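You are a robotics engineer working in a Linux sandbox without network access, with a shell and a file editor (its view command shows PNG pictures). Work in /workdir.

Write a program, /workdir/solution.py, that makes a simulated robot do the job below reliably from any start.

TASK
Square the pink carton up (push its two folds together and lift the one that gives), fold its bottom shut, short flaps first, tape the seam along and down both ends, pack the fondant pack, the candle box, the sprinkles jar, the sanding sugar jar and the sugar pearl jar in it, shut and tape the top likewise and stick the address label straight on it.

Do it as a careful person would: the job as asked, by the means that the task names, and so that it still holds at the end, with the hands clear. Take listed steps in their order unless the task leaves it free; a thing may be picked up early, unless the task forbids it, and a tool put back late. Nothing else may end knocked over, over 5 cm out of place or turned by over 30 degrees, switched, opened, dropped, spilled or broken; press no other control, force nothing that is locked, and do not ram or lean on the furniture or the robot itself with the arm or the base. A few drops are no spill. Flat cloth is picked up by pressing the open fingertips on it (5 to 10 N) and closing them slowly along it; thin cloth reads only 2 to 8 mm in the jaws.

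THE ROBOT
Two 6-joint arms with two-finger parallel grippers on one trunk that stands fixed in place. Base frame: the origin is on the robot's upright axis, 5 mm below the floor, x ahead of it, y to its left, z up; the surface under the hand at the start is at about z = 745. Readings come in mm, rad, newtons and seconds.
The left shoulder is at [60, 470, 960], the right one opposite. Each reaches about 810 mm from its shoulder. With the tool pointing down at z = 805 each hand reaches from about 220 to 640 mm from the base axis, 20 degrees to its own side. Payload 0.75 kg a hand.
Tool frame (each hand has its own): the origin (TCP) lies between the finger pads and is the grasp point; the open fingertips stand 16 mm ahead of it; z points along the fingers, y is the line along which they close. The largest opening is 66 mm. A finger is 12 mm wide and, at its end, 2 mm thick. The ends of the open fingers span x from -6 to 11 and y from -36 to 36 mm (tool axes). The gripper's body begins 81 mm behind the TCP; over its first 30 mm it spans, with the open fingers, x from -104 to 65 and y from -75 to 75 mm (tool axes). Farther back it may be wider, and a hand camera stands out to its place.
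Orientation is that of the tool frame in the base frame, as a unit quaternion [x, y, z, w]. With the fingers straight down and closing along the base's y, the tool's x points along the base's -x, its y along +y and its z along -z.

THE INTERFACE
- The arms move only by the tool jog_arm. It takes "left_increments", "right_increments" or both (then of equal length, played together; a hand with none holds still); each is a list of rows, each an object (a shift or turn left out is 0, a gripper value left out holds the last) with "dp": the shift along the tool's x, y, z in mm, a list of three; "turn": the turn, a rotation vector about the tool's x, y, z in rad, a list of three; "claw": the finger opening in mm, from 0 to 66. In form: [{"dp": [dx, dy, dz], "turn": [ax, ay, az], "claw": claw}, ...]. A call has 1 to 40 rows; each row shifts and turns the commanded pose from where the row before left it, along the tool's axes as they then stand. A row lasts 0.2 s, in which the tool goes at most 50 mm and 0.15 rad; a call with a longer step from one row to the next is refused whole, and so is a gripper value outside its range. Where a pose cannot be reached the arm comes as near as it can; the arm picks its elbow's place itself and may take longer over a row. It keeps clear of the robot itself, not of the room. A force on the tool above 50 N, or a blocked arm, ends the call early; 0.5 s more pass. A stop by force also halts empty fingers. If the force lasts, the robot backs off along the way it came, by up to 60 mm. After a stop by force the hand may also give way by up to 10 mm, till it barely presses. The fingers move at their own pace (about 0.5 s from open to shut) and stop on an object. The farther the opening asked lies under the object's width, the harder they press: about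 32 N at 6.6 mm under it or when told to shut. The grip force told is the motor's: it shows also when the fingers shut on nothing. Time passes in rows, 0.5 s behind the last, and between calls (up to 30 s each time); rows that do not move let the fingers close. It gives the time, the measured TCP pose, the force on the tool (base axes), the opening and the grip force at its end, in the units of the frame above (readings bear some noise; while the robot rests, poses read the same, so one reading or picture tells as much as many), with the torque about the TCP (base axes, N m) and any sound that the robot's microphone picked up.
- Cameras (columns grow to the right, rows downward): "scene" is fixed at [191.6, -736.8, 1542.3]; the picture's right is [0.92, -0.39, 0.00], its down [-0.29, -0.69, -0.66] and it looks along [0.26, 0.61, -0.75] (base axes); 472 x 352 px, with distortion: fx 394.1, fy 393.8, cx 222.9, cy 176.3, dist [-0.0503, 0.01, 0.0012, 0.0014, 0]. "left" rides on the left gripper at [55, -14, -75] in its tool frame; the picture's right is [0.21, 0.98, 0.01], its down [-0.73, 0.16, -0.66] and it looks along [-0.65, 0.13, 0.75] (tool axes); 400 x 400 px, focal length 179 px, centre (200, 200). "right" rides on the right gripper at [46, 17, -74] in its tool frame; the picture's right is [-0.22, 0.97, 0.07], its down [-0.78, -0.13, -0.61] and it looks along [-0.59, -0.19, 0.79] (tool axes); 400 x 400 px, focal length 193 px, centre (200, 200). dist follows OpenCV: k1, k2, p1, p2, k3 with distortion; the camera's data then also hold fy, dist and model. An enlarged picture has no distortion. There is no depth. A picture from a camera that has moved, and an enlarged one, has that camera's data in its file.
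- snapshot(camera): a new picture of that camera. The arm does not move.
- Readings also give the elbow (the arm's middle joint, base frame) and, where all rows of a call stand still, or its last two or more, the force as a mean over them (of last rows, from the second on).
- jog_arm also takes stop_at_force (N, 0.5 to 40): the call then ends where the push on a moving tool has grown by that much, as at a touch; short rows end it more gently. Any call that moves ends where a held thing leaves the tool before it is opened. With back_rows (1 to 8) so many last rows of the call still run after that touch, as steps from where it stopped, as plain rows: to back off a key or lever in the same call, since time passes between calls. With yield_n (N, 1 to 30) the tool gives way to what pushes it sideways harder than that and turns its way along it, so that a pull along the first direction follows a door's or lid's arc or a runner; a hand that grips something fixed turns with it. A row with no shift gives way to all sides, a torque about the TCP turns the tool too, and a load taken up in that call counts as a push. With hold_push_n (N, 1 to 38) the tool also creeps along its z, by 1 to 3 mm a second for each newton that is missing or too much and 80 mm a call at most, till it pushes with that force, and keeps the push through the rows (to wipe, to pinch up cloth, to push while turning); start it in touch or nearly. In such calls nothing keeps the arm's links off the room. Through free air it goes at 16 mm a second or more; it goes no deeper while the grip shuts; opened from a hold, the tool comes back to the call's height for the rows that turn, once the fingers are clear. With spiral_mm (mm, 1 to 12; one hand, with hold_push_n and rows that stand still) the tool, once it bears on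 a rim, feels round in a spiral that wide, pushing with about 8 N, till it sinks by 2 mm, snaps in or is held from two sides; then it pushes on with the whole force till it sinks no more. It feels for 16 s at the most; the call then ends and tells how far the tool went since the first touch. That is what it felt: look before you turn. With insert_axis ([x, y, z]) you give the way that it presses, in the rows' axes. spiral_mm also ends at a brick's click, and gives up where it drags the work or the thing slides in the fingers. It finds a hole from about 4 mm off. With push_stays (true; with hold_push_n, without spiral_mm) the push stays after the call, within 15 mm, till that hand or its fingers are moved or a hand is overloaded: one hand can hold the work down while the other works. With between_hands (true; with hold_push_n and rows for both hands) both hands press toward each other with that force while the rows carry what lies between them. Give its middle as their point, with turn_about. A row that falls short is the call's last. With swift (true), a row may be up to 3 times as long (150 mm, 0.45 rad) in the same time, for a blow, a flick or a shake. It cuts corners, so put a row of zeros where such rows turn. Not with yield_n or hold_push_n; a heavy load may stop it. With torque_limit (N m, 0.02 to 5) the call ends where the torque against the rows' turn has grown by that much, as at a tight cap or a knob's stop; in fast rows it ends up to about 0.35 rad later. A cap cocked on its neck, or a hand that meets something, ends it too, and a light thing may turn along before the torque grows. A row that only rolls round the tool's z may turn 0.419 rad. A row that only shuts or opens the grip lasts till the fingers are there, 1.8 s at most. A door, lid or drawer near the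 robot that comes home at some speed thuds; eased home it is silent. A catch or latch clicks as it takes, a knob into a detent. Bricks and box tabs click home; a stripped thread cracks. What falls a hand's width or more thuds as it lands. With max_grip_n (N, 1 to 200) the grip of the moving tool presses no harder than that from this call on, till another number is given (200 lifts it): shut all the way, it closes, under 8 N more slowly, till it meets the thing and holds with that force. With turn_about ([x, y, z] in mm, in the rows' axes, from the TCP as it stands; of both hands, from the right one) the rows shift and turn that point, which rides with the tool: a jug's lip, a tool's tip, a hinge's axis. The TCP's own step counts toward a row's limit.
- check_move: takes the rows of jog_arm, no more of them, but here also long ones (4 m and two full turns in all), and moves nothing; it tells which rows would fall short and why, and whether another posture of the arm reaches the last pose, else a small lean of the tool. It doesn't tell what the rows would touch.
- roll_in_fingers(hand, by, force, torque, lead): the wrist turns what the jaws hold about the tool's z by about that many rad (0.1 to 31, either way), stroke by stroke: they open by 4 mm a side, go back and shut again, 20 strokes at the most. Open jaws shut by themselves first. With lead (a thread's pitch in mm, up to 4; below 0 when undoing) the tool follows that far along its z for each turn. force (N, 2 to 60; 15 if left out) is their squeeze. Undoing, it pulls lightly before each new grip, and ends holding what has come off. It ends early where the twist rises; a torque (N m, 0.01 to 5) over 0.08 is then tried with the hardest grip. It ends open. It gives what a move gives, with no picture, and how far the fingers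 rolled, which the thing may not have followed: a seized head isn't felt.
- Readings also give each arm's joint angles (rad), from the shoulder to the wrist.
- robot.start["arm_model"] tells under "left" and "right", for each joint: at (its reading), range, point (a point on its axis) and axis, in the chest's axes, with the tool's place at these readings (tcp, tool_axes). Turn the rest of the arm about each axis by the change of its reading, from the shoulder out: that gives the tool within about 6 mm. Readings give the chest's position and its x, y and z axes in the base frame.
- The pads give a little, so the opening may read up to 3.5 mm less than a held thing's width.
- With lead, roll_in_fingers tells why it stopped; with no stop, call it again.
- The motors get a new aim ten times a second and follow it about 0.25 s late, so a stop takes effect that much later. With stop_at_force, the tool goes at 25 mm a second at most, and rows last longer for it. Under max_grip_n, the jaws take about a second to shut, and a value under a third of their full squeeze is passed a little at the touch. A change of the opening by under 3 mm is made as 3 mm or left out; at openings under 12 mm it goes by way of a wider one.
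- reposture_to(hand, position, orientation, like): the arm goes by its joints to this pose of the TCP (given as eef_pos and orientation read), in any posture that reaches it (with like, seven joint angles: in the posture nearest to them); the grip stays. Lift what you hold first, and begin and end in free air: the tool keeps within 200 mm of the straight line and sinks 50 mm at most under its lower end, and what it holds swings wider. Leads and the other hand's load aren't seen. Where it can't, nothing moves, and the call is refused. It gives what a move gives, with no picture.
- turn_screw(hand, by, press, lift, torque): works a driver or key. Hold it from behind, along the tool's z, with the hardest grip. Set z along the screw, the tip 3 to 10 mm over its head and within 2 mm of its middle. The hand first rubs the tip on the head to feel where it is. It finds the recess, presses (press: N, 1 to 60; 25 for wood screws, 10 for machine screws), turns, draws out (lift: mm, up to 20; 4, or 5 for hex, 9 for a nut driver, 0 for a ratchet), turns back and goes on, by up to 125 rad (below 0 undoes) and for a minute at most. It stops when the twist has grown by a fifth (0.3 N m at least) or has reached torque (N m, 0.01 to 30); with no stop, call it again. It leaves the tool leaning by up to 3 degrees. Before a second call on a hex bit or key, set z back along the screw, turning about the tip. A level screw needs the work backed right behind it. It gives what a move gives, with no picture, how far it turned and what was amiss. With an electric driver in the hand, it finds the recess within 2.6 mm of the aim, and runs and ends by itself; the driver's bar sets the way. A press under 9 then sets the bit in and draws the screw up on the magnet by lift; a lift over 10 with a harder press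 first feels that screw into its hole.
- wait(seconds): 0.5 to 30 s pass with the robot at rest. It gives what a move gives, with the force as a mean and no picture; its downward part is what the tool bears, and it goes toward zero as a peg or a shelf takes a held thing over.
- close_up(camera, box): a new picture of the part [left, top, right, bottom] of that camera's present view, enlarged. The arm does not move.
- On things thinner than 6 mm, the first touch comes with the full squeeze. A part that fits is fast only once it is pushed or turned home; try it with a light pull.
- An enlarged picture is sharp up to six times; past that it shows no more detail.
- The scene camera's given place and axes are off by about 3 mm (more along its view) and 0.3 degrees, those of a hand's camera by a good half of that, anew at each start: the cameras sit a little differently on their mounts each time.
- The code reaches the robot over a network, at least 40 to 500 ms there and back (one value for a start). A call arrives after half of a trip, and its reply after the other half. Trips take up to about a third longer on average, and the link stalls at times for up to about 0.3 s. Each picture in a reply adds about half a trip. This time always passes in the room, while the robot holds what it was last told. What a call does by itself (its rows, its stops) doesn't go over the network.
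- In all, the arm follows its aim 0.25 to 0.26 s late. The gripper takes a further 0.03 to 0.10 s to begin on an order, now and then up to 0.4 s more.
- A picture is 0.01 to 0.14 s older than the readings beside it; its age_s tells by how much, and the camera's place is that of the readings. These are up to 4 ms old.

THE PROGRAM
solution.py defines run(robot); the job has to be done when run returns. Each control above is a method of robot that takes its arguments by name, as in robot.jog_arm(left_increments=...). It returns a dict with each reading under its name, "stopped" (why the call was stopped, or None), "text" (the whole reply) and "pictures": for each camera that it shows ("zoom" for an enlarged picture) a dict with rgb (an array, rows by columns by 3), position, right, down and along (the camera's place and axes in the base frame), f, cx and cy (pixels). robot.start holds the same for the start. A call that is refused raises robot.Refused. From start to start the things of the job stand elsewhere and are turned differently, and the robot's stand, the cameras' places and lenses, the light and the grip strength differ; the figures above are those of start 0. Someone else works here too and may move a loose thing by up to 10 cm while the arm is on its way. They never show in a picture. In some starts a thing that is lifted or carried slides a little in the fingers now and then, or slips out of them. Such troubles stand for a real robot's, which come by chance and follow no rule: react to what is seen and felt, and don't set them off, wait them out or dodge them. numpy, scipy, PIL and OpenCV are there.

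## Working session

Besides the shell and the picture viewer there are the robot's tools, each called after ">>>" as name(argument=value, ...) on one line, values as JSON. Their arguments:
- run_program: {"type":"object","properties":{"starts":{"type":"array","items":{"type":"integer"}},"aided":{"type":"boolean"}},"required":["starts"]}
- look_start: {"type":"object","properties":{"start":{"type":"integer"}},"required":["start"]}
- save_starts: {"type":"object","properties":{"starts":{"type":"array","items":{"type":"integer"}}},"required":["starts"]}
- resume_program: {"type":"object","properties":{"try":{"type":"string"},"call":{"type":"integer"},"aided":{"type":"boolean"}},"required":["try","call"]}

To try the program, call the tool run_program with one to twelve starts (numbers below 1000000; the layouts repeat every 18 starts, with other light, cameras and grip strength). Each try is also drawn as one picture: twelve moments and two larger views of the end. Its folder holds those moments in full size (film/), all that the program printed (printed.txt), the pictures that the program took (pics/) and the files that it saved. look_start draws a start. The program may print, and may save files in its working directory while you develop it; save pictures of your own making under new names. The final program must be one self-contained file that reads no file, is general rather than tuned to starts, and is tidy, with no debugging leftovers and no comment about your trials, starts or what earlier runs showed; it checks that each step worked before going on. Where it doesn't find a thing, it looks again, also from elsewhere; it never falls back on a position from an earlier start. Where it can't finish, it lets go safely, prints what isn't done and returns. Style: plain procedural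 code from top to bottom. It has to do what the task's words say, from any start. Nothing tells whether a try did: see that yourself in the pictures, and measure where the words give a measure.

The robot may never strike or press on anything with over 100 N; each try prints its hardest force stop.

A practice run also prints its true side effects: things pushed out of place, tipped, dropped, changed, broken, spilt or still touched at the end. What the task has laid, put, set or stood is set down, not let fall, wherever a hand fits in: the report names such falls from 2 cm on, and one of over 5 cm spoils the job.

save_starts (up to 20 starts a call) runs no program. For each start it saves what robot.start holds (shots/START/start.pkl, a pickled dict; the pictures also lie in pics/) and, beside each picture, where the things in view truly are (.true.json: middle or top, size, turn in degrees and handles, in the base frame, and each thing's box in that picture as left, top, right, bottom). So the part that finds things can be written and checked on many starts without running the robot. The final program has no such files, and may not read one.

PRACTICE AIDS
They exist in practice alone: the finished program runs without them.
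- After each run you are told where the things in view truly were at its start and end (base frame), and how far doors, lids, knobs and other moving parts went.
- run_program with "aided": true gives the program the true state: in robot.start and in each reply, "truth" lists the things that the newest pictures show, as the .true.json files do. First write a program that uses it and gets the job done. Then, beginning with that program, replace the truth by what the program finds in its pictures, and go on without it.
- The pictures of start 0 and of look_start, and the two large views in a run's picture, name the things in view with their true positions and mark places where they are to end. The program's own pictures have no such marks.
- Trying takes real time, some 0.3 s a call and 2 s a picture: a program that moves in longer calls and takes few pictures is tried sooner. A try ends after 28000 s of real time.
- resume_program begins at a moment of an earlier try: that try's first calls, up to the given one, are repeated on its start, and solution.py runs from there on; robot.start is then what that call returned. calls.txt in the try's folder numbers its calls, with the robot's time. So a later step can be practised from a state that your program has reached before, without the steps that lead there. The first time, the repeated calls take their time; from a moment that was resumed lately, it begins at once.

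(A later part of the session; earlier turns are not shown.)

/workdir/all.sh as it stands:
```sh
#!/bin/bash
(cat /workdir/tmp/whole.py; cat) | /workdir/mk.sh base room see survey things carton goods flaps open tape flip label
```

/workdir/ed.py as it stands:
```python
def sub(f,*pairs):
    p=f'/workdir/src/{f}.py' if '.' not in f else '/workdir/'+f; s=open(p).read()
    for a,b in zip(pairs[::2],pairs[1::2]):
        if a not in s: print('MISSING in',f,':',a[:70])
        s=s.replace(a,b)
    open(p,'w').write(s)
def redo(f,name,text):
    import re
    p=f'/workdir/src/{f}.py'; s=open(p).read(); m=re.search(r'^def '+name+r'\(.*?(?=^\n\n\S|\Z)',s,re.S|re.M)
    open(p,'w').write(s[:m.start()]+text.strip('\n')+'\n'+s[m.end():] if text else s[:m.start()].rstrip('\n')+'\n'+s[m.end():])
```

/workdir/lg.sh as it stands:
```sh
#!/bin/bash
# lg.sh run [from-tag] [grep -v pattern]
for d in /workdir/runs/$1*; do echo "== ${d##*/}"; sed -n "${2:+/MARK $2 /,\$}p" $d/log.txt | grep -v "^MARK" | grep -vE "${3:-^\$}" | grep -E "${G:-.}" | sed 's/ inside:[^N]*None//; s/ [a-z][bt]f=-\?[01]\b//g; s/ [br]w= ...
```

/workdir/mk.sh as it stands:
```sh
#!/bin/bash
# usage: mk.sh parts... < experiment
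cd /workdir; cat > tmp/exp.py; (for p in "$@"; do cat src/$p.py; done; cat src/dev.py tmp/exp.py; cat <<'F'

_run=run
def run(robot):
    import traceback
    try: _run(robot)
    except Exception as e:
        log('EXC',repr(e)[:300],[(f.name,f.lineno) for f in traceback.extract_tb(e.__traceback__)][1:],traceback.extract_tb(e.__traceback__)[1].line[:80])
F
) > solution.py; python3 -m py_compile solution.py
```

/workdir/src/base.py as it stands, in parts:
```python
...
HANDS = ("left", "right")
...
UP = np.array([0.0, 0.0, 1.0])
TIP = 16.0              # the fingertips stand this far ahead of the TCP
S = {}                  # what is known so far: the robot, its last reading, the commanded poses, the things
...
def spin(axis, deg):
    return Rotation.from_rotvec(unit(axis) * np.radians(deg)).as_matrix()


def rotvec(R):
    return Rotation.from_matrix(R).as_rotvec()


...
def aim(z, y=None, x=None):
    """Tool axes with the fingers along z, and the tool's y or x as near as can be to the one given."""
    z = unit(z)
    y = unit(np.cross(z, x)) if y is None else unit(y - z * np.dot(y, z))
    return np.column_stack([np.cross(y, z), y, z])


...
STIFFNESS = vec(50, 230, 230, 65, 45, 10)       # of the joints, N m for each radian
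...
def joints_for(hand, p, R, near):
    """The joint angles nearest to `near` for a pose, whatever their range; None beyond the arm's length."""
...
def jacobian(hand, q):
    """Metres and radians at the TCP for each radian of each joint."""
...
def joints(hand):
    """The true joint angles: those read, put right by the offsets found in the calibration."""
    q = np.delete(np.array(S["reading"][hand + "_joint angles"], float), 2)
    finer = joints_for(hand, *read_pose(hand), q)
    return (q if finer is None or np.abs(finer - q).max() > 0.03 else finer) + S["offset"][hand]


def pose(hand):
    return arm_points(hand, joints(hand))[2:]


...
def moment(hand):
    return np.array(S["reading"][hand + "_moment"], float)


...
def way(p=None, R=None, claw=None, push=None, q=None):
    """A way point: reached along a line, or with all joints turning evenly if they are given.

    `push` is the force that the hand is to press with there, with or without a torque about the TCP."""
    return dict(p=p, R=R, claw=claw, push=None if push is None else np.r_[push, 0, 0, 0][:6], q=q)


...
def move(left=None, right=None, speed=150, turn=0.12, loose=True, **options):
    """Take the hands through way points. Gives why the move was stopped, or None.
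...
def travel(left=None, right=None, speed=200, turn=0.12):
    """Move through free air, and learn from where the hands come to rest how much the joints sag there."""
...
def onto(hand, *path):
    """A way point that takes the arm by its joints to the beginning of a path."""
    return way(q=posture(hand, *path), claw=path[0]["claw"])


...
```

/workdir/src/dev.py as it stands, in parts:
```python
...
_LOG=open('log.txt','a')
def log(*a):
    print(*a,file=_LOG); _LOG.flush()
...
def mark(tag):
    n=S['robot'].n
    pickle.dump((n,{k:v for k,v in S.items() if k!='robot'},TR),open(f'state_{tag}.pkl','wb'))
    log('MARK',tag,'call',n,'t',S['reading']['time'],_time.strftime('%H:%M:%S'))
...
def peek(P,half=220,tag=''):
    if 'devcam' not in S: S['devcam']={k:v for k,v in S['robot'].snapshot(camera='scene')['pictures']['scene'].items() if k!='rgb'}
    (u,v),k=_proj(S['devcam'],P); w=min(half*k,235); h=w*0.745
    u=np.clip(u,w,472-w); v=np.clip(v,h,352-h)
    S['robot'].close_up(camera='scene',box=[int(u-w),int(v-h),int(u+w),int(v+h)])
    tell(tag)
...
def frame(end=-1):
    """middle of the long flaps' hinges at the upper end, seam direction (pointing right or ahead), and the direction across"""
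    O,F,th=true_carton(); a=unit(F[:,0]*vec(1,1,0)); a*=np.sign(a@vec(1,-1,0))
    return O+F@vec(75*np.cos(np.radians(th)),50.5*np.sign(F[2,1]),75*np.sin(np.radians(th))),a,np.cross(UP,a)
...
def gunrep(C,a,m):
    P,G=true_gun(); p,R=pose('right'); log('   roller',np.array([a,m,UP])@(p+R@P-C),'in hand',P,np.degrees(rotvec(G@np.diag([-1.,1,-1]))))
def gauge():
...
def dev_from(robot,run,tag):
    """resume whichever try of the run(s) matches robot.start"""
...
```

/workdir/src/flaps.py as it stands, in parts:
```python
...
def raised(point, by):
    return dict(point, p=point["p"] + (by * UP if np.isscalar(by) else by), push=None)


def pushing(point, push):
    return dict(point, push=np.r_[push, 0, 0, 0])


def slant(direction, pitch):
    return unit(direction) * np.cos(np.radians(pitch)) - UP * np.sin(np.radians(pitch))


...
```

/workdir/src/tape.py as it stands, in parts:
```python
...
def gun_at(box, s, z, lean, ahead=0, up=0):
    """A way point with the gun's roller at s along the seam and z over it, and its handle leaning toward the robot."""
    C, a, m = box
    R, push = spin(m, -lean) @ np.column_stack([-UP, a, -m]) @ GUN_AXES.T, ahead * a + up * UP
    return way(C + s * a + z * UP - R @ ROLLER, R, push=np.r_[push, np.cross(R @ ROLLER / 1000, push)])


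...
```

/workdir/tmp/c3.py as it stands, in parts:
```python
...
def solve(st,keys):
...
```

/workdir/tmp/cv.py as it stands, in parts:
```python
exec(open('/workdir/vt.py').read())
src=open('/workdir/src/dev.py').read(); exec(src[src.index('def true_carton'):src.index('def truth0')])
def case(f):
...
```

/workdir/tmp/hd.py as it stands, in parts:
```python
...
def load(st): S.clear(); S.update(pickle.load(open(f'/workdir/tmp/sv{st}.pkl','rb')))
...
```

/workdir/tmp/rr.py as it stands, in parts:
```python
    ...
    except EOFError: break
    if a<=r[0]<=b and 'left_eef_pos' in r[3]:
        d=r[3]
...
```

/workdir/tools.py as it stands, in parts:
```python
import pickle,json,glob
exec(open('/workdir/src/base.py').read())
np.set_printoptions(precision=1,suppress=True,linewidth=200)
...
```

View /workdir/tmp/a.png

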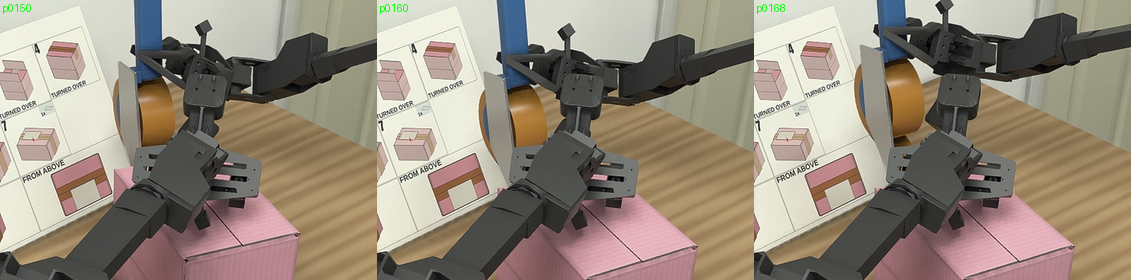

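```bash
cd /workdir && for r in 039 040 041; do echo == $r; grep -v "TRUE\|MARK" runs/${r}_start6/log.txt | sed 's/| l p.*| r/r/; s/  */ /g' | cut -c1-110 | head -22;  grep "gun(1[2-9]" runs/${r}_start6/solution.py | cut -c1-330; done; grep TRUE runs/061_start6/log.txt | sed 's/.*\(carton:[^i]*\).*/\1/' | head -6
```

```text
== 039
[119] t=202.0 | r p[ 553 -468 754] e[-6 0 -7] F[-8 0 5] M[-2 -3 1] w22.3
[-179.1 -33.5 -54.2]
 roller [ 431.8 -280.6 -148.1] in hand [-180.3 -41. -63.5] [ 1.6 -15.4 2.9]
[123] t=213.7 | r p[ 613 -75 1027] e[0 0 0] F[-13 -6 0] M[ 0 -2 2] w21.7
 roller [143.4 -1.8 -51.6] in hand [-172.3 -35. -52.2] [ 2.8 -15.2 0.1]
 [125] heard: rip, rip
[125] t=219.7 | r p[ 538 -67 1071] e[ 23 -17 -36] F[17 4 -8] M[-1 -8 4] w23.9
 roller [ 75.9 23.2 -23.8] in hand [-183.4 -35.9 -20. ] [-2.3 -5.1 -0.2]
[129] t=228.5 r p[ 523 -51 1069] e[ 8 0 -38] F[11 7 -9] M[ 0 -2 0] w21.8
[130] t=232.8 | r p[ 397 -33 1087] e[ 51 -27 -25] F[ 19 1 -10] M[ -6 -17 -2] w30.1
 roller [ 54.5 -2.9 -13.1] in hand [-184.9 47.5 -21.5] [ -2.1 -3.7 -23.5]
 [132] heard: snap
[132] t=238.6 | r p[ 153 47 1047] e[16 -2 5] F[1 0 4] M[-2 1 0] w21.8
 roller [-89.7 30.6 16.7] in hand [-195.9 -22.6 -22.5] [-1.4 -3.5 -0.8]
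[134] t=240.9 | r p[ 154 50 1004] e[17 1 17] F[0 0 7] M[ -3 -11 0] w24.6
 roller [-64.7 42.4 15.8] in hand [-200.5 15.3 -15.8] [ -0.7 -1.9 -11. ]
[136] t=242.8 | r p[ 170 42 1030] e[ 9 -1 21] F[-4 0 1] M[ -2 -12 -2] w24.8
 roller [-62. 43.2 17.2] in hand [-198.7 17. -15.6] [ -0.1 -1.8 -11.6]
[138] t=244.4 | r p[ 187 39 1053] e[ 7 2 29] F[-6 -4 1] M[-2 -9 -3] w24.9
 roller [-61.3 47.6 18.1] in hand [-197.5 16.8 -17.4] [ 1. -2.4 -11.7]
[140] t=246.2 | r p[ 211 32 1077] e[ 5 2 39] F[-7 -4 6] M[-2 -9 -3] w24.9
 roller [-61.2 51.4 18.9] in hand [-196.2 15.4 -19. ] [ 1.7 -2.8 -11.8]
    w=[gun(150,-55,-15),gun(125,-55,-15,(-2,0)),gun(125,-30,-15,(-2,0)),gun(125,0,-15,(-2,0)),gun(122,10,-12,(-2,-3)),gun(113,14,-10,(0,-6)),gun(80,14,-10,(0,-8)),gun(60,14,-10,(0,-12))]
== 040
 [125] heard: rip
[125] t=217.4 | r p[ 581 -69 1097] e[ 2 -2 -4] F[16 7 -6] M[ 1 -1 1] w22.0
 roller [121.2 0.5 12.5] in hand [-174.7 -30.5 -51. ] [ 2.4 -14.2 -1.5]
 [127] heard: rip, rip
[127] t=220.5 | r p[ 536 -67 1064] e[ 22 -16 -36] F[16 3 -8] M[-1 -8 3] w23.9
 roller [ 70.6 21.5 -30.7] in hand [-182.6 -37.1 -23.6] [-2.1 -6.2 0.2]
[131] t=229.3 r p[ 520 -49 1062] e[ 6 2 -37] F[11 6 -8] M[ 0 -1 1] w21.7
[132] t=233.8 | r p[ 396 -32 1080] e[ 46 -25 -25] F[ 20 0 -11] M[ -6 -18 -2] w30.2
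 roller [ 49.9 -3.3 -21.3] in hand [-184. 47.8 -24. ] [ -0.6 -4.5 -23.6]
 [134] heard: snap
[134] t=238.4 | r p[ 183 38 1069] e[ 3 1 -2] F[ 3 9 -7] M[2 1 1] w23.0
 roller [-79.1 29.8 17.6] in hand [-194.5 -9.6 -23.9] [-1.9 -4. -5. ]
[136] t=241.2 | r p[ 159 46 1038] e[16 -1 9] F[0 1 4] M[-2 -2 0] w22.4
 roller [-78.4 31.7 17.4] in hand [-195.6 -14.1 -23.2] [-1.7 -3.9 -3.3]
[138] t=243.3 | r p[159 47 997] e[15 1 13] F[-1 1 9] M[ -4 -12 -2] w25.8
 roller [-58.4 35.9 16. ] in hand [-196.7 25.1 -21.1] [ -0.4 -3.4 -13.9]
[140] t=245.1 | r p[ 177 40 1025] e[11 -1 20] F[-4 -1 3] M[ -3 -13 -1] w25.9
 roller [-53.6 39.7 18. ] in hand [-195. 27.1 -17.1] [ -0.5 -2.4 -14.7]
[142] t=246.8 | r p[ 194 38 1046] e[ 9 2 27] F[-6 -4 4] M[ -7 -13 -4] w26.0
 roller [-49.6 44.7 18.7] in hand [-194.7 27.8 -17.9] [ -0.8 -2.7 -15.2]
[144] t=248.3 | r p[ 215 30 1068] e[ 5 1 36] F[-8 -7 9] M[-11 -13 -6] w26.0
 roller [-49.3 48.3 19.9] in hand [-192.9 25.8 -17.5] [ -0.2 -2.8 -14.9]
    move(right=[gun(125,-55,-15,(-2,0)),gun(125,0,-15,(-2,2)),gun(120,18,-12,(-1,2))],speed=40); rep('','right'); peek(C+120*a+100*UP,250); rp()
== 041
 [125] heard: rip
[125] t=219.2 | r p[ 514 -46 1112] e[ 0 4 -4] F[12 7 -6] M[1 1 2] w21.8
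 roller [86.2 4.9 17.2] in hand [-174.2 -32.3 -50.4] [ 1.4 -13.7 -0.7]
 [127] heard: rip
[127] t=221.1 | r p[ 498 -46 1112] e[ 3 -1 4] F[8 4 4] M[1 2 1] w21.8
 roller [66.1 1.7 17.1] in hand [-172.1 -37. -53.5] [ 3.5 -14.2 1.1]
 [131] heard: rip
[131] t=230.1 r p[ 494 -43 1111] e[0 3 3] F[6 3 3] M[-1 5 0] w21.7
 [132] heard: rip, rip, rip
[132] t=234.8 | r p[ 306 6 1113] e[2 2 2] F[5 5 2] M[2 0 1] w21.7
 roller [-97.2 -7.3 16.5] in hand [-169.9 -36.1 -57.8] [ 0.9 -14.7 1.3]
 [134] heard: rip
[134] t=238.6 | r p[ 182 37 1075] e[1 0 5] F[1 0 0] M[2 3 1] w21.7
 roller [-103.4 -8.9 17. ] in hand [-172.8 -30. -57.9] [ 0.9 -13.9 1.1]
 [136] heard: rip
[136] t=241.4 | r p[ 141 49 1043] e[-2 2 14] F[-3 0 6] M[-3 -3 -2] w21.7
 roller [-95.3 -4.6 15.4] in hand [-189.8 -19.1 -64.7] [ -1.3 -16. 0.6]
 [138] heard: rip
[138] t=243.3 | r p[163 47 996] e[20 0 12] F[-1 0 9] M[ -5 -13 -1] w25.8
 roller [-61.4 18.6 16. ] in hand [-185.3 23.5 -34.7] [ -0.7 -7.2 -14.1]
[140] t=245.2 | r p[ 182 39 1024] e[16 -2 19] F[-2 -2 2] M[ -1 -14 -1] w25.8
 roller [-55.2 19.9 16. ] in hand [-184.9 23.3 -32.6] [ -0.7 -6.6 -14.4]
    move(right=[gun(125,-55,-15,(-2,0)),gun(125,0,-15,(-2,2)),gun(120,24,-8,(-1,2)),gun(90,22,0,(-1,0))],speed=40); rep('','right'); peek(C+120*a+100*UP,250); rp()
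carton:[ 383 -238  791] y164 t90 pe gun:[ 597 -419  767] y31 t0
carton:[ 393 -248  791] y165 t90 pe gun:[ 597 -419  767] y31 t0
carton:[ 392 -249  791] y166 t90 pe gun:[ 514 -467 1004] y-17 t70
carton:[ 392 -249  791] y166 t90 pe gun:[ 627 -210  891] y170 t90
carton:[ 387 -248  791] y166 t90 pe gun:[ 532 -200  996] y107 t92
carton:[ 387 -248  791] y166 t90 pe gun:[ 530 -199  996] y106 t91
```

```bash
cd /workdir && sed -n 1,75p src/open.py
```

```text
# ---------------------------------------------------------------- squaring the carton up

def flat_block(x, y, yaw, margin):
    return block((x, y, S["table"]), spin(UP, yaw), (370 + 2 * margin, 251 + 2 * margin, 200))


def at_left_fold(flat, s, z, pitch=50, ahead=0, down=0):
    """The left fingertips at s along the carton, counted from the middle of its lower long wall."""
    a = heading(flat[2])
    R = aim(slant(a, pitch), x=np.cross(a, UP))
    return way(vec(*flat[:2], S["table"] + z) + (s - 75) * a - TIP * R[:, 2], R, 0, ahead * a - down * UP)


def at_right_fold(flat, s, z, pitch=81, back=0, down=0, finger=-1):
    """The right hand's leading fingertip at s along the carton; `finger` tells which fingertip bears the push."""
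    a = heading(flat[2])
    R, push = aim(slant(-a, pitch), x=np.cross(a, UP)), -back * a - down * UP
    return way(vec(*flat[:2], S["table"] + z) + (s - 75) * a - R @ vec(0, -34, TIP), R, 66,
               np.r_[push, np.cross(R @ vec(0, finger * 0.034, 0.016), push)])


def fold_zones(flat):
    """The room that the hands need at the two folds."""
    Q, middle = spin(UP, flat[2]), vec(*flat[:2], S["table"])
    return [block(middle + Q @ vec(-260, 0, 50), Q, (170, 76, 100)), block(middle + Q @ vec(-290, 70, 110), Q, (100, 110, 100)),
            block(middle + Q @ vec(200, 0, 50), Q, (60, 50, 100))]


def slide_path(goal, bulge):
    change = np.r_[goal[:2] - S["flat"][:2], wrap(goal[2] - S["flat"][2])]
    return [S["flat"] + t * change + np.sin(np.pi * t) * np.r_[bulge, 0] for t in np.linspace(0, 1, 9)]


def best_slide(goals):
    """Of the places for the flat carton the one with most room, and the way to it."""
    fixed = np.vstack([footprint(S["things"][name]) for name in ("gun", "handle", "roller", "label")])
    goods, ways = [footprint(S["things"][name]) for name in GRIP_FORCE], []
    for goal in goals:
        if reaches("left", at_left_fold(goal, -130, 120), at_left_fold(goal, -100, 0), at_left_fold(goal, -100, 0, 41)):
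            for bulge in vec((0, 0), (0, -50), (-50, 0), (50, 0), (0, 50), (-40, -40), (0, -100)):
                path = slide_path(goal, bulge)
                zones = [flat_block(*place, 0) for place in path[2:]] + fold_zones(goal)
                room = min(gaps(fixed, zones).min(), gaps(np.vstack([footprint(zone) for zone in zones[:7]]), [S["things"]["leaflet"]]).min())
                merit = (4 * min(room, 15) - 10 * sum(gaps(ring, zones).min() < 5 for ring in goods) - 0.05 * np.linalg.norm(bulge)
                         - 0.3 * max(4 * abs(path[-1][2] - path[0][2]) - np.linalg.norm(np.diff(path, axis=0)[:, :2], axis=1).sum(), 0) ** 0.9
                         - np.abs(goal - (S["work"][0] + 10, -270, -85)) @ (0.2, 0.05, 0.3))
                ways.append((merit, room, path))
    log('slide', *[np.round(v) for v in max(ways, key=lambda w: w[0])[:2]], np.array(max(ways, key=lambda w: w[0])[2][::4]).round().tolist())
    return max(ways, key=lambda w: w[0])[2]


def slide(path, press):
    """Draw the flat carton along a path, with the right hand's open fingertips pressed on it."""
    def on_carton(x, y, yaw):
        return way(vec(x, y, S["table"] + 11 + TIP) + 33 * heading(yaw), aim(-UP, x=heading(yaw)), 66, -press * UP)

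    ways = [on_carton(*place) for place in path + [path[-1] + (0, 0, np.clip(path[-1][2] - path[0][2], -2, 2))]]
    travel(right=[onto("right", raised(ways[0], 110), *ways), raised(ways[0], 20)])
    move(right=[raised(ways[0], 0), ways[0]], speed=50)
    rep('press', 'right')
    move(right=ways, speed=70, turn=0.06)
    rep('slid', 'right')
    move(right=[raised(ways[-1], 0)] * 2 + [raised(ways[-1], 110)], speed=70)
    stand_back(["right"])
    S["flat"] = path[-1]


def lay_out():
    """Slide the flat carton to where both hands reach its folds, and take the goods out of the way."""
    goal = best_slide(lattice((S["work"][0] - 30, S["work"][0] + 30, 4), (-320, -160, 9), (-103, -79, 4)))[-1]
    stand = [block(S["work"] + 30 * heading(S["yaw"]), spin(UP, S["yaw"]), (440, 230, 200)), block(S["work"], np.eye(3), (290, 290, 200), True)]
    for _ in range(7):
        path, S["carton blocks"] = best_slide([goal]), [dict(flat_block(*S["flat"], 0), size=vec(370, 251, 24))]
```

```bash
cd /workdir && cat tmp/rr.py; cat > tmp/lead.py <<'E'
import pickle,sys,numpy as np
sys.path.insert(0,'/workdir'); 
exec(open('/workdir/src/base.py').read())
np.set_printoptions(precision=1,suppress=True,linewidth=200)
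run,a,b,h=sys.argv[1],int(sys.argv[2]),int(sys.argv[3]),sys.argv[4]
f=open(f'/workdir/runs/{run}/rec.pkl','rb'); R=[]
while True:
    try: R.append(pickle.load(f))
    except EOFError: break
import glob
st=pickle.load(open(glob.glob(f'/workdir/runs/{sys.argv[5] if len(sys.argv)>5 else run}/state_*.pkl')[0],'rb'))[1]
S['base']=st.get('base',{k:np.zeros(3) for k in HANDS}); S['offset']={k:np.zeros(6) for k in HANDS}
for r,nx in zip(R,R[1:]):
    if a<=r[0]<=b and 'left_eef_pos' in r[3]:
        S['reading']=r[3]; q=joints(h); c=joints_for(h,*nx[4]['command'][h],q); tau=(c-q)*STIFFNESS; Rm=pose(h)[1]
        print(r[0],'tau',np.round(tau,2).tolist(),'Mz %.2f'%(Rm[:,2]@moment(h)),'W',np.linalg.solve(jacobian(h,q).T,tau)[:3],'rip' in r[3]['text'].replace('grip',''))
E
python3 tmp/lead.py 094_start6 147 166 right; python3 tmp/lead.py 095_start6 147 166 right;echo; python3 tmp/lead.py 075_start0 154 166 right; echo; python3 tmp/lead.py 061_start6 289 299 right; echo; python3 tmp/lead.py 062_start6 289 299 right 061_start6; echo; python3 tmp/lead.py 043_start6 133 150 right; python3 tmp/lead.py 095_start6 147 150 left
```

```text
import pickle,sys,numpy as np
np.set_printoptions(precision=1,suppress=True,linewidth=200)
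f=open(f'/workdir/runs/{sys.argv[1]}/rec.pkl','rb'); a,b=int(sys.argv[2]),int(sys.argv[3]); hs=sys.argv[4].split(',')
while True:
    try: r=pickle.load(f)
    except EOFError: break
    if a<=r[0]<=b and 'left_eef_pos' in r[3]:
        d=r[3]
        print(r[0],r[1][:4],d['time'],*[f"{h[0]} {np.array(d[h+'_eef_pos'])} F{np.array(d[h+'_wrist_force'])} q{(1000*np.array(d[h+'_joint angles'])).astype(int)} w{d[h+'_gripper_width']}" for h in hs])
147 tau [0.13, -2.19, -7.73, 1.23, 0.38, 0.03] Mz -0.12 W [39.3  8.3  4.6] False
149 tau [1.1, -10.64, -1.47, 1.03, 0.67, 0.09] Mz -0.59 W [-23.6  -2.1  20.1] False
151 tau [0.23, -11.19, -6.32, 0.86, 0.1, 0.01] Mz -0.02 W [-0.5  1.  21.7] False
152 tau [0.23, -11.22, -6.34, 0.85, 0.1, 0.01] Mz -0.01 W [-0.5  1.  21.8] False
153 tau [0.24, -12.62, -1.47, 1.23, 0.01, -0.05] Mz 0.19 W [-34.5  -5.1  17.2] False
154 tau [0.19, -11.22, -2.65, 1.25, 0.26, 0.0] Mz 0.10 W [-22.7  -3.3  16.9] False
155 tau [0.07, -11.58, -4.58, 0.76, 0.44, 0.01] Mz 0.04 W [-12.5  -2.4  19.5] False
157 tau [0.5, -3.65, 2.9, -0.49, -0.07, -0.19] Mz 0.29 W [-23.2  -5.6   3.1] True
159 tau [0.42, -3.28, 2.18, -0.58, -0.05, -0.17] Mz 0.28 W [-18.8  -4.8   3.3] False
160 tau [0.41, -3.06, 1.85, -0.57, 0.02, -0.18] Mz 0.29 W [-16.8  -4.4   3.2] False
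162 tau [0.57, -2.45, 0.76, -0.19, -0.44, -0.02] Mz 0.04 W [-9.2 -3.1  6.6] True
164 tau [-1.22, -3.07, -5.04, 0.23, 0.32, -0.13] Mz 0.62 W [10.5  6.4 13.3] True
166 tau [-0.03, -5.46, -7.35, 0.57, 0.22, 0.02] Mz -0.01 W [ 2.2  4.6 24.7] False
149 tau [1.06, -9.71, -2.55, 0.91, 0.83, 0.17] Mz -0.55 W [-14.6  -0.9  18.4] False
151 tau [1.23, -10.16, -3.16, 0.81, 0.57, 0.29] Mz -0.78 W [-11.8   0.1  19.9] False
153 tau [0.93, -10.77, -3.85, 0.65, 0.51, 0.24] Mz -0.77 W [-9.4 -0.3 21.2] False
155 tau [0.97, -10.61, -3.59, 0.82, 0.62, 0.18] Mz -0.67 W [-11.   -0.5  20.5] False
157 tau [0.97, -11.36, -3.89, 0.99, 0.66, 0.19] Mz -0.61 W [-11.6  -0.6  21.9] False
159 tau [0.76, -11.23, -3.3, 0.9, 0.75, 0.18] Mz -0.65 W [-14.6  -2.2  21.4] False
161 tau [0.74, -11.54, -4.2, 1.01, 0.52, 0.13] Mz -0.46 W [-10.9  -0.9  21.9] False
163 tau [0.59, -12.34, -4.75, 0.78, 0.37, 0.2] Mz -0.52 W [-9.9 -1.1 23.8] False
165 tau [0.55, -12.15, -5.24, 0.53, 0.32, 0.24] Mz -0.46 W [-6.6 -0.6 23.7] False

154 tau [-0.23, -3.76, -6.93, 1.22, 0.09, -0.02] Mz 0.05 W [28.   5.1  6.5] False
156 tau [0.56, -1.67, 3.66, -1.05, -0.46, -0.11] Mz 0.27 W [-19.7  -4.3   0.2] True
158 tau [0.5, -1.19, 2.93, -1.25, -0.39, -0.08] Mz 0.26 W [-15.   -3.8   0.3] False
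159 tau [0.49, -1.15, 2.54, -1.26, -0.35, -0.08] Mz 0.26 W [-13.2  -3.5   0.6] False
161 tau [0.36, -3.48, -1.08, 0.42, 0.3, -0.16] Mz 0.42 W [-6.3 -4.1 12.2] True
162 tau [-1.12, -2.36, -4.75, 0.57, 0.64, -0.19] Mz 0.60 W [7.9 8.1 8.3] True
164 tau [-0.34, -7.39, -6.26, -0.18, 0.09, 0.08] Mz -0.05 W [-1.4 -6.2 28.7] False
166 tau [-0.78, -4.04, -1.76, -0.0, 0.95, 0.11] Mz 0.00 W [-11.6 -12.4  12. ] False

289 tau [-0.24, -0.24, -8.08, 0.37, -0.52, -0.08] Mz 0.08 W [48.8  9.5 -7. ] False
291 tau [0.64, 0.89, -1.78, -1.56, -1.06, -0.24] Mz 0.28 W [10.7  3.2 -0.5] True
293 tau [0.53, 1.34, -2.28, -1.39, -1.05, -0.22] Mz 0.41 W [13.9  4.  -1.5] False
294 tau [0.51, 1.34, -2.05, -1.21, -1.03, -0.19] Mz 0.34 W [12.8  4.  -1.5] False
296 tau [0.23, 6.83, -4.5, 0.34, 0.2, -0.21] Mz 0.40 W [  9.1  22.4 -38.1] True
297 tau [-1.51, 3.42, -6.51, -0.06, -0.17, -0.12] Mz 0.51 W [ 18.2  15.1 -23.9] True
299 tau [0.22, 2.67, -8.2, 0.85, -0.02, -0.15] Mz -0.02 W [20.1 29.6 -2.8] False

291 tau [0.92, -7.32, -3.92, -0.45, -0.08, 0.07] Mz -0.54 W [ 4.4  2.  14.7] True
293 tau [0.9, -7.58, -3.69, -0.49, -0.46, 0.24] Mz -0.84 W [ 3.   2.1 16.3] False
295 tau [0.5, -8.18, -2.61, -0.07, -0.42, 0.1] Mz -0.51 W [-5.7  0.4 18. ] True
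297 tau [0.54, -8.04, -2.48, 0.13, -0.39, 0.08] Mz -0.69 W [-7.2  0.5 17.3] False
299 tau [0.23, -9.01, -3.3, -0.29, -0.22, -0.14] Mz 0.19 W [-5.8 -0.6 19. ] True

134 tau [-0.02, 0.3, -0.94, 0.87, 1.17, -0.25] Mz 0.34 W [-2.3  3.6 -4.5] True
136 tau [-0.25, 6.51, -2.47, -0.3, 1.4, -0.11] Mz 0.44 W [  4.8  20.2 -23.1] False
138 tau [-1.99, 6.29, -1.93, 0.05, 1.33, -0.2] Mz 0.54 W [  9.   16.4 -22.9] True
140 tau [-2.27, 6.04, -3.98, 0.3, 1.05, -0.29] Mz 0.84 W [  9.9  22.5 -23. ] True
142 tau [-1.88, -1.2, -1.79, 0.09, 0.9, -0.14] Mz 0.59 W [6.1 1.5 0.9] False
144 tau [-1.78, -1.35, -3.74, 0.04, 0.69, -0.08] Mz 0.39 W [8.3 8.6 2.5] False
146 tau [-2.17, 1.33, -6.6, 0.01, 0.81, -0.09] Mz 0.34 W [15.  23.6 -4.5] False
148 tau [-2.5, 3.14, -5.75, 0.33, 0.89, -0.14] Mz 0.45 W [16.3 23.6 -9.5] False
150 tau [0.0, -0.72, -6.6, 0.6, 0.7, -0.08] Mz 0.01 W [ 5.7 21.4  8.4] False
149 tau [0.06, 3.92, 13.31, 0.42, 0.24, 0.05] Mz -0.12 W [-107.5  220.6  -49.7] False
```

```bash
cd /workdir && ./all.sh <<'E'
def run(robot):
    dev_from(robot,'094_start','cut')
    peek(S['work']+170*UP); C,a,m=frame(); C=C+S['gauge']; box=C,a,m; log(C,a)
    R=aim(slant(spin(UP,-30)@a,35),x=-UP); stop=way(C-116*a-45*UP-TIP*R[:,2],R,0)
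    travel(left=[onto('left',raised(stop,110*UP-30*a),stop),raised(stop,-30*a)]); move(left=stop,speed=50)
    def rp(P=C):
        peek(P,240); C1,a1,m1=frame(); log('Mz %.2f'%(pose('right')[1][:,2]@moment('right')),(C1+S['gauge']-C)); gunrep(C1,a1,m1)
    far=gun_at(box,144,-58,-7)
    travel(right=[onto("right", raised(far, 30 * UP - 130 * m), far), raised(far, -30 * m)]); travel(right=far,speed=60); rp(); mark('pre')
    for z,f in ((-58,1),(-58,2.5),(-56,3.5),(-54,4.5),(-52,5.5),(-50,7),(-48,8.5),(-46,10)):
        move(right=[gun_at(box,125,z,-7,-f)]*2,left=[pushing(stop,(f-1)*a)]*2,speed=25); heard='rip' in S['reading']['text'].replace('grip',''); log('f',f); rp(C+50*a+50*UP)
        if heard: break
    for z in (-40,-30,-20,-12):
        move(right=[gun_at(box,125,z,-7,-f)],speed=40); rp(C+50*a+50*UP)
    mark('up')
E
```

```text
(no output)
```

>>> resume_program(try="094_start6", call=168, aided=true)

```text
start 6: the program ran to its end; ended at 333 s after 31 calls; force stops 0; side effects: order carton left is still touched; order gun is still touched; picture: runs/096_start6/film.png
truly, at the start (base frame, mm): pink carton middle [432.0, -75.0, 740.0], turned -91.0 degrees; fondant pack middle [306.0, 216.0, 754.0], turned 5.0 degrees; pink carton inside top [387.0, -74.0, 817.0], turned -91.0 degrees; candle box middle [445.0, 245.0, 751.0], turned 86.0 degrees; sprinkles jar middle [333.0, 128.0, 772.0], turned -109.0 degrees; sanding sugar jar middle [458.0, 92.0, 772.0], turned 113.0 degrees; sugar pearl jar middle [368.0, 320.0, 772.0], turned 46.0 degrees; address label middle [582.0, 206.0, 813.0], turned -80.0 degrees; pink carton left bottom flap middle [348.0, -38.0, 747.0], turned to 0.0 degrees (shut 90.0, open 0.0); pink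 carton front bottom flap middle [343.0, -73.0, 740.0], turned to 0.0 degrees (shut 90.0, open 0.0); pink carton back bottom flap middle [339.0, -223.0, 749.0], turned to 0.0 degrees (shut 90.0, open 0.0); pink carton left wall middle [433.0, -40.0, 747.0], turned to 2.0 degrees (shut 90.0, open 0.0); pink carton back wall middle [428.0, -225.0, 749.0], turned to 178.0 degrees (shut 90.0, open 0.0); pink carton left top flap middle [518.0, -42.0, 747.0], turned to 0.0 degrees (shut 90.0, open 0.0); pink carton front top flap middle [521.0, -78.0, 740.0], turned to 0.0 degrees (shut 90.0, open 0.0); label feeder middle [608.0, 210.0, 776.0], turned -80.0 degrees
truly, at the end (base frame, mm): pink carton middle [436.0, -196.0, 874.0], turned -12.0 degrees; fondant pack middle [306.0, 216.0, 754.0], turned 5.0 degrees; pink carton inside top [448.0, -120.0, 918.0], turned -12.0 degrees; candle box middle [445.0, 245.0, 751.0], turned 86.0 degrees; sprinkles jar middle [333.0, 128.0, 772.0], turned -109.0 degrees; sanding sugar jar middle [458.0, 92.0, 772.0], turned 113.0 degrees; sugar pearl jar middle [368.0, 320.0, 772.0], turned 46.0 degrees; address label middle [582.0, 206.0, 813.0], turned -80.0 degrees; pink carton left wall middle [343.0, -98.0, 865.0], turned to 89.5 degrees (shut 90.0, open 0.0); pink carton left bottom flap middle [377.0, -105.0, 914.0], turned to 89.9 degrees (shut 90.0, open 0.0); blue tape gun middle [620.0, -162.0, 1026.0], turned 64.0 degrees; pink carton left top flap middle [350.0, -100.0, 780.0], turned to -0.0 degrees (shut 90.0, open 0.0); pink carton back bottom flap middle [457.0, -82.0, 924.0], turned to 90.3 degrees (shut 90.0, open 0.0); pink carton front bottom flap middle [440.0, -157.0, 924.0], turned to 90.2 degrees (shut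 90.0, open 0.0); pink carton back wall middle [468.0, -45.0, 873.0], turned to 90.5 degrees (shut 90.0, open 0.0); pink carton back top flap middle [475.0, -48.0, 785.0], turned to 0.6 degrees (shut 90.0, open 0.0)
truly, parts that move: pink carton left bottom flap turns from 90 (shut) to 0 (open) degrees: 0 at the start, 0 to 90 on the way, 89.9 at the end; pink carton front bottom flap turns from 90 (shut) to 0 (open) degrees: 0 at the start, 0 to 90.3 on the way, 90.2 at the end; pink carton back bottom flap turns from 90 (shut) to 0 (open) degrees: 0 at the start, 0 to 90.3 on the way, 90.3 at the end; pink carton left wall turns from 90 (shut) to 0 (open) degrees: 2 at the start, 2 to 89.6 on the way, 89.5 at the end; pink carton back wall turns from 90 (shut) to 0 (open) degrees: 178 at the start, 90.4 to 178 on the way, 90.5 at the end; pink carton left top flap turns from 90 (shut) to 0 (open) degrees: 0 at the start, 0 to 0 on the way, -0 at the end; pink carton front top flap turns from 90 (shut) to 0 (open) degrees: 0 at the start, 0 to 0 on the way, 0 at the end; pink carton right wall turns from 90 (shut) to 0 (open) degrees: 89.6 at the start, 89.6 to 89.6 on the way, 89.6 at the end
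```

```bash
cd /workdir && W=150 ./lg.sh 096 '' TRUE
```

```text
== 096_start6
[427.9 -133.7 915.5] [1 -0.3 -0 ]
[173] restate right [-4 -14 -35 16 0 1] [-4 -19 -23 13 3 1]
Mz -0.08 [-0 0.1 -0.1]
 roller [139.8 -8.2 -59.7] in hand [-176.8 -29.3 -76.4] [0.6 -20.7 1.8]
f 1
Mz -0.23 [-1 0.4 -0.1]
 roller [127.2 -5.4 -66.9] in hand [-178.2 -24.2 -74.6] [2.6 -19.7 0.7]
f 2.5
Mz -0.70 [-0.2 0.9 -0.1]
 roller [126.2 -2 -66.6] in hand [-180.5 -21.6 -70.8] [-1.1 -19.4 -0.9]
f 3.5
Mz -0.87 [-0.5 1 -0.1]
 roller [126.2 -2.1 -66.5] in hand [-180.5 -16.7 -72.4] [0.3 -19.3 -1.9]
f 4.5
Mz -0.93 [2.2 3.5 0.5]
 roller [125.4 -2.6 -65.8] in hand [-182.3 -6.5 -71.4] [0.3 -19 -4.9]
f 5.5
Mz -0.91 [6.2 5.5 0.5]
 roller [126.4 -3.7 -67.5] in hand [-183 2.5 -71.8] [3.3 -18.6 -6.9]
f 7
Mz -1.13 [9.4 7.4 0.5]
 roller [126.5 -2.3 -68.7] in hand [-184.9 11 -68.9] [1.6 -17.8 -9.7]
f 8.5
Mz -1.65 [11.6 8.7 1.4]
 roller [127.3 0.4 -67.3] in hand [-186.4 16.2 -64.2] [-1 -16.7 -11.7]
f 10
Mz -1.65 [10.6 9.5 0.8]
 roller [126 1.6 -65 ] in hand [-186.8 16.6 -62.8] [0 -16 -11.7]
Mz -1.37 [17.7 13.5 0.3]
 roller [126.4 4.8 -57 ] in hand [-187.5 27.1 -59.5] [0.4 -15 -14.7]
Mz -1.50 [17.6 12.7 0.3]
 roller [126.6 7.4 -48.1] in hand [-188 28.6 -58.9] [0.1 -14.7 -15 ]
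Mz -1.41 [15.6 14.3 5.7]
 roller [130.2 13 -41.2] in hand [-188.9 30.5 -51.9] [-4.1 -13.2 -16.2]
Mz -1.45 [14.2 15.1 9 ]
 roller [131.2 11.3 -36.7] in hand [-189.4 29.8 -54.2] [-3.3 -13.5 -15.8]
pre=175 up=199 
```

```bash
cd /workdir && python3 - <<'E'
from ed import *
sub('src/dev.py',"""'in hand',P,np.degrees(rotvec(G@np.diag([-1.,1,-1]))))""","""'in hand',P,np.degrees(rotvec(G@np.diag([-1.,1,-1]))),'lean %.1f'%np.degrees(np.arctan2((R@G)[:,0]@a,-(R@G)[2,0])))""")
E
./all.sh <<'E'
def run(robot):
    dev_from(robot,'096_start','pre')
    C,a,m=frame(); C=C+S['gauge']; box=C,a,m
    stop=way()
    def rp(t):
        peek(C+50*a+50*UP,240); C1,a1,m1=frame(); _LOG.write(t+' Mz %.2f'%(pose('right')[1][:,2]@moment('right'))); gunrep(C1,a1,m1)
    heard=lambda:'rip' in S['reading']['text'].replace('grip','')
    for tests in ([(-70,-22,0),(-70,-22,.7),(-70,-22,1.4),(-70,-22,2),(-66,-22,2.5),(-62,-22,3.5)],[(-50,-8,2.5),(-48,-10,2.5),(-46,-12,2.5),(-44,-14,2.5),(-42,-16,2.5),(-40,-18,2.5)]):
        travel(right=gun_at(box,144,*tests[0][:2]),speed=60)
        for z,lean,f in tests:
            move(right=[gun_at(box,125,z,lean,-f)]*2,left=[pushing(stop,max(f-1,0)*a)]*2,speed=25); h=heard(); rp(str((z,lean,f)))
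            if h: break
        mark(f'on{lean}')
        for s in (135,142,149,156,165,180):
            move(right=gun_at(box,s,z,lean),speed=40); t=S['reading']['text']; rp(str(s))
            if 'snap' in t: break
E
```

```text
(no output)
```

>>> resume_program(try="096_start6", call=175, aided=true)

```text
start 6: the program ran to its end; ended at 336 s after 26 calls; force stops 1, the hardest at 50 N; side effects: order carton left is still touched; order gun is still touched; picture: runs/097_start6/film.png
truly, at the start (base frame, mm): pink carton middle [432.0, -75.0, 740.0], turned -91.0 degrees; fondant pack middle [306.0, 216.0, 754.0], turned 5.0 degrees; pink carton inside top [387.0, -74.0, 817.0], turned -91.0 degrees; candle box middle [445.0, 245.0, 751.0], turned 86.0 degrees; sprinkles jar middle [333.0, 128.0, 772.0], turned -109.0 degrees; sanding sugar jar middle [458.0, 92.0, 772.0], turned 113.0 degrees; sugar pearl jar middle [368.0, 320.0, 772.0], turned 46.0 degrees; address label middle [582.0, 206.0, 813.0], turned -80.0 degrees; pink carton left bottom flap middle [348.0, -38.0, 747.0], turned to 0.0 degrees (shut 90.0, open 0.0); pink carton front bottom flap middle [343.0, -73.0, 740.0], turned to 0.0 degrees (shut 90.0, open 0.0); pink carton back bottom flap middle [339.0, -223.0, 749.0], turned to 0.0 degrees (shut 90.0, open 0.0); pink carton left wall middle [433.0, -40.0, 747.0], turned to 2.0 degrees (shut 90.0, open 0.0); pink carton back wall middle [428.0, -225.0, 749.0], turned to 178.0 degrees (shut 90.0, open 0.0); pink carton left top flap middle [518.0, -42.0, 747.0], turned to 0.0 degrees (shut 90.0, open 0.0); pink carton front top flap middle [521.0, -78.0, 740.0], turned to 0.0 degrees (shut 90.0,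 open 0.0); label feeder middle [608.0, 210.0, 776.0], turned -80.0 degrees
truly, at the end (base frame, mm): pink carton middle [427.0, -208.0, 865.0], turned -14.0 degrees; fondant pack middle [306.0, 216.0, 754.0], turned 5.0 degrees; pink carton inside top [446.0, -134.0, 909.0], turned -14.0 degrees; candle box middle [445.0, 245.0, 751.0], turned 86.0 degrees; sprinkles jar middle [333.0, 128.0, 772.0], turned -109.0 degrees; sanding sugar jar middle [458.0, 92.0, 772.0], turned 113.0 degrees; sugar pearl jar middle [368.0, 320.0, 772.0], turned 46.0 degrees; address label middle [582.0, 206.0, 813.0], turned -80.0 degrees; pink carton left wall middle [338.0, -106.0, 865.0], turned to 89.6 degrees (shut 90.0, open 0.0); pink carton left bottom flap middle [375.0, -116.0, 912.0], turned to 89.9 degrees (shut 90.0, open 0.0); blue tape gun middle [691.0, -204.0, 913.0], turned 169.0 degrees; pink carton left top flap middle [338.0, -106.0, 780.0], turned to -0.0 degrees (shut 90.0, open 0.0); pink carton back bottom flap middle [457.0, -96.0, 915.0], turned to 90.3 degrees (shut 90.0, open 0.0); pink carton front bottom flap middle [437.0, -171.0, 915.0], turned to 90.2 degrees (shut 90.0, open 0.0); pink carton back wall middle [466.0, -59.0, 865.0], turned to 90.4 degrees (shut 90.0, open 0.0); pink carton back top flap middle [466.0, -60.0, 776.0], turned to 0.6 degrees (shut 90.0, open 0.0)
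truly, parts that move: pink carton left bottom flap turns from 90 (shut) to 0 (open) degrees: 0 at the start, 0 to 90 on the way, 89.9 at the end; pink carton front bottom flap turns from 90 (shut) to 0 (open) degrees: 0 at the start, 0 to 90.3 on the way, 90.2 at the end; pink carton back bottom flap turns from 90 (shut) to 0 (open) degrees: 0 at the start, 0 to 90.3 on the way, 90.3 at the end; pink carton left wall turns from 90 (shut) to 0 (open) degrees: 2 at the start, 2 to 89.6 on the way, 89.6 at the end; pink carton back wall turns from 90 (shut) to 0 (open) degrees: 178 at the start, 90.4 to 178 on the way, 90.4 at the end; pink carton left top flap turns from 90 (shut) to 0 (open) degrees: 0 at the start, 0 to 0 on the way, -0 at the end; pink carton front top flap turns from 90 (shut) to 0 (open) degrees: 0 at the start, 0 to 0.6 on the way, 0.6 at the end; pink carton back top flap turns from 90 (shut) to 0 (open) degrees: 0.6 at the start, 0.6 to 0.6 on the way, 0.6 at the end
```

```bash
cd /workdir && W=150 ./lg.sh 097 '' TRUE | sed 's/in hand.*lean/lean/'
```

```text
== 097_start6
(-70, -22, 0) Mz -0.18 roller [128.1 -1.3 -80.2] lean -22.8
(-70, -22, 0.7) Mz -0.27 roller [128.1 -1.3 -80.2] lean -22.8
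(-70, -22, 1.4) Mz -0.56 roller [128.4 -0.8 -79.3] lean -22.2
(-70, -22, 2) Mz -0.64 roller [126.5 -0.5 -79.2] lean -22.9
(-66, -22, 2.5) Mz -0.77 roller [127.6 -2 -77.7] lean -22.2
(-62, -22, 3.5) Mz -0.87 roller [128.3 -1.1 -76.5] lean -21.6
135 Mz -0.07 roller [136.9 -4.6 -69.2] lean -18.7
142 Mz -0.09 roller [142.7 -4.6 -71.3] lean -18.6
149 Mz -0.08 roller [149.4 -4.6 -70.5] lean -19.1
156 Mz -0.08 roller [157.8 -4.9 -71.5] lean -18.5
165 Mz -0.10 roller [166 -6.4 -71.6] lean -18.5
180 Mz -0.11 roller [180.7 -4.9 -71.6] lean -18.5
 [201] stopped in row 4 (right hand): the force on the tool passed its limit at 50 N (the readings are from after the stop); the commanded pose is now
EXC Failed('a hand was stopped on its way: stopped in row 4 (right hand): the force on the tool passed its limit at 50 N (the readings are from after 
on-22=188 
```

```bash
cd /workdir && ./all.sh <<'E'
def run(robot):
    dev_from(robot,'096_start','pre')
    C,a,m=frame(); C=C+S['gauge']; box=C,a,m
    stop=way()
    def rp(t):
        peek(C+50*a+50*UP,240); C1,a1,m1=frame(); _LOG.write(t+' Mz %.2f'%(pose('right')[1][:,2]@moment('right'))); gunrep(C1,a1,m1)
    heard=lambda:'rip' in S['reading']['text'].replace('grip','')
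    for tests in ([(-30,-8,2.5),(-30,-10,2.5),(-30,-12,2.5),(-30,-14,2.5),(-30,-16,2.5),(-30,-18,2.5),(-30,-22,2.5),(-20,-22,2.5),(-10,-22,2.5)],[(-56,-20,2.5),(-50,-20,2.5),(-44,-20,2.5),(-38,-20,2.5),(-32,-20,2.5),(-24,-20,2.5),(-12,-20,2.5)],[(-25,-20,0),(-25,-20,.7),(-25,-20,1.4),(-25,-20,2),(-25,-20,2.5)]):
        travel(right=gun_at(box,144,*tests[0][:2]),speed=60)
        for z,lean,f in tests:
            move(right=[gun_at(box,125,z,lean,-f)]*2,left=[pushing(stop,max(f-1,0)*a)]*2,speed=25); h=heard(); rp(str((z,lean,f)))
            if h: break
        for s in (135,142,149,158):
            move(right=gun_at(box,s,z,lean),speed=40); t=S['reading']['text']; rp(str(s))
            if 'snap' in t or not h: break
E
```

```text
(no output)
```

>>> resume_program(try="096_start6", call=175, aided=true)

```text
start 6: the program ran to its end; ended at 358 s after 51 calls; force stops 0; side effects: order carton left is still touched; order gun is still touched; picture: runs/098_start6/film.png
truly, at the start (base frame, mm): pink carton middle [432.0, -75.0, 740.0], turned -91.0 degrees; fondant pack middle [306.0, 216.0, 754.0], turned 5.0 degrees; pink carton inside top [387.0, -74.0, 817.0], turned -91.0 degrees; candle box middle [445.0, 245.0, 751.0], turned 86.0 degrees; sprinkles jar middle [333.0, 128.0, 772.0], turned -109.0 degrees; sanding sugar jar middle [458.0, 92.0, 772.0], turned 113.0 degrees; sugar pearl jar middle [368.0, 320.0, 772.0], turned 46.0 degrees; address label middle [582.0, 206.0, 813.0], turned -80.0 degrees; pink carton left bottom flap middle [348.0, -38.0, 747.0], turned to 0.0 degrees (shut 90.0, open 0.0); pink carton front bottom flap middle [343.0, -73.0, 740.0], turned to 0.0 degrees (shut 90.0, open 0.0); pink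 carton back bottom flap middle [339.0, -223.0, 749.0], turned to 0.0 degrees (shut 90.0, open 0.0); pink carton left wall middle [433.0, -40.0, 747.0], turned to 2.0 degrees (shut 90.0, open 0.0); pink carton back wall middle [428.0, -225.0, 749.0], turned to 178.0 degrees (shut 90.0, open 0.0); pink carton left top flap middle [518.0, -42.0, 747.0], turned to 0.0 degrees (shut 90.0, open 0.0); pink carton front top flap middle [521.0, -78.0, 740.0], turned to 0.0 degrees (shut 90.0, open 0.0); label feeder middle [608.0, 210.0, 776.0], turned -80.0 degrees
truly, at the end (base frame, mm): pink carton middle [421.0, -206.0, 865.0], turned -14.0 degrees; fondant pack middle [306.0, 216.0, 754.0], turned 5.0 degrees; pink carton inside top [440.0, -132.0, 909.0], turned -14.0 degrees; candle box middle [445.0, 245.0, 751.0], turned 86.0 degrees; sprinkles jar middle [333.0, 128.0, 772.0], turned -109.0 degrees; sanding sugar jar middle [458.0, 92.0, 772.0], turned 113.0 degrees; sugar pearl jar middle [368.0, 320.0, 772.0], turned 46.0 degrees; address label middle [582.0, 206.0, 813.0], turned -80.0 degrees; pink carton left wall middle [332.0, -104.0, 865.0], turned to 89.5 degrees (shut 90.0, open 0.0); pink carton left bottom flap middle [369.0, -114.0, 912.0], turned to 89.9 degrees (shut 90.0, open 0.0); blue tape gun middle [660.0, -197.0, 999.0], turned 163.0 degrees; pink carton left top flap middle [332.0, -104.0, 780.0], turned to -0.0 degrees (shut 90.0, open 0.0); pink carton back bottom flap middle [450.0, -94.0, 915.0], turned to 90.2 degrees (shut 90.0, open 0.0); pink carton front bottom flap middle [430.0, -169.0, 915.0], turned to 90.2 degrees (shut 90.0, open 0.0); pink carton back wall middle [460.0, -57.0, 865.0], turned to 90.5 degrees (shut 90.0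, open 0.0); pink carton back top flap middle [460.0, -58.0, 776.0], turned to 0.6 degrees (shut 90.0, open 0.0)
truly, parts that move: pink carton left bottom flap turns from 90 (shut) to 0 (open) degrees: 0 at the start, 0 to 90 on the way, 89.9 at the end; pink carton front bottom flap turns from 90 (shut) to 0 (open) degrees: 0 at the start, 0 to 90.3 on the way, 90.2 at the end; pink carton back bottom flap turns from 90 (shut) to 0 (open) degrees: 0 at the start, 0 to 90.3 on the way, 90.2 at the end; pink carton left wall turns from 90 (shut) to 0 (open) degrees: 2 at the start, 2 to 89.6 on the way, 89.5 at the end; pink carton back wall turns from 90 (shut) to 0 (open) degrees: 178 at the start, 90.4 to 178 on the way, 90.5 at the end; pink carton left top flap turns from 90 (shut) to 0 (open) degrees: 0 at the start, 0 to 0 on the way, -0 at the end; pink carton front top flap turns from 90 (shut) to 0 (open) degrees: 0 at the start, 0 to 0 on the way, 0 at the end; pink carton back top flap turns from 90 (shut) to 0 (open) degrees: 0.6 at the start, 0.6 to 0.6 on the way, 0.6 at the end
```

```bash
cd /workdir && W=150 ./lg.sh 098 '' TRUE | sed 's/in hand.*lean/lean/'
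```

```text
== 098_start6
(-30, -8, 2.5) Mz -0.64 roller [126.5 -2 -41 ] lean -8.2
(-30, -10, 2.5) Mz -0.46 roller [125.9 -3.2 -29.5] lean -10.3
(-30, -12, 2.5) Mz -0.78 roller [127.9 -2.2 -31.6] lean -11.0
(-30, -14, 2.5) Mz -0.68 roller [126.9 -3.8 -31.2] lean -13.3
(-30, -16, 2.5) Mz -0.71 roller [128.3 -4.5 -31.3] lean -15.2
(-30, -18, 2.5) Mz -0.62 roller [126.2 -4.2 -30 ] lean -17.8
(-30, -22, 2.5) Mz -0.66 roller [128 -3 -32.7] lean -21.1
(-20, -22, 2.5) Mz -0.55 roller [127.2 -2.1 -28.8] lean -21.5
(-10, -22, 2.5) Mz -0.61 roller [128 -3.9 -20.2] lean -21.5
135 Mz -0.09 roller [135.2 -7.7 -17.1] lean -20.3
(-56, -20, 2.5) Mz -0.73 roller [128 -5 -69.5] lean -19.6
(-50, -20, 2.5) Mz -0.79 roller [127.2 -4.6 -64.6] lean -20.1
(-44, -20, 2.5) Mz -0.78 roller [126.9 -5.2 -58.4] lean -20.2
(-38, -20, 2.5) Mz -0.80 roller [128.1 -4 -51.7] lean -19.5
(-32, -20, 2.5) Mz -0.67 roller [127.7 -4.8 -44.4] lean -19.6
(-24, -20, 2.5) Mz -0.65 roller [128.8 -5.9 -36.8] lean -18.9
(-12, -20, 2.5) Mz -0.69 roller [126.3 -7.4 -23.9] lean -19.6
135 Mz -0.07 roller [140.1 -8 -22.2] lean -17.1
(-25, -20, 0) Mz -0.01 roller [126.7 -5.8 -40.9] lean -18.3
(-25, -20, 0.7) Mz -0.21 roller [127.7 -4.3 -40.8] lean -18.4
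(-25, -20, 1.4) Mz -0.33 roller [128 -4.7 -41.8] lean -18.4
(-25, -20, 2) Mz -0.51 roller [127.7 -4.3 -40.8] lean -18.4
(-25, -20, 2.5) Mz -0.63 roller [126.6 -4.2 -39.8] lean -18.9
135 Mz -0.07 roller [139.2 -8.1 -32.1] lean -17.7
```

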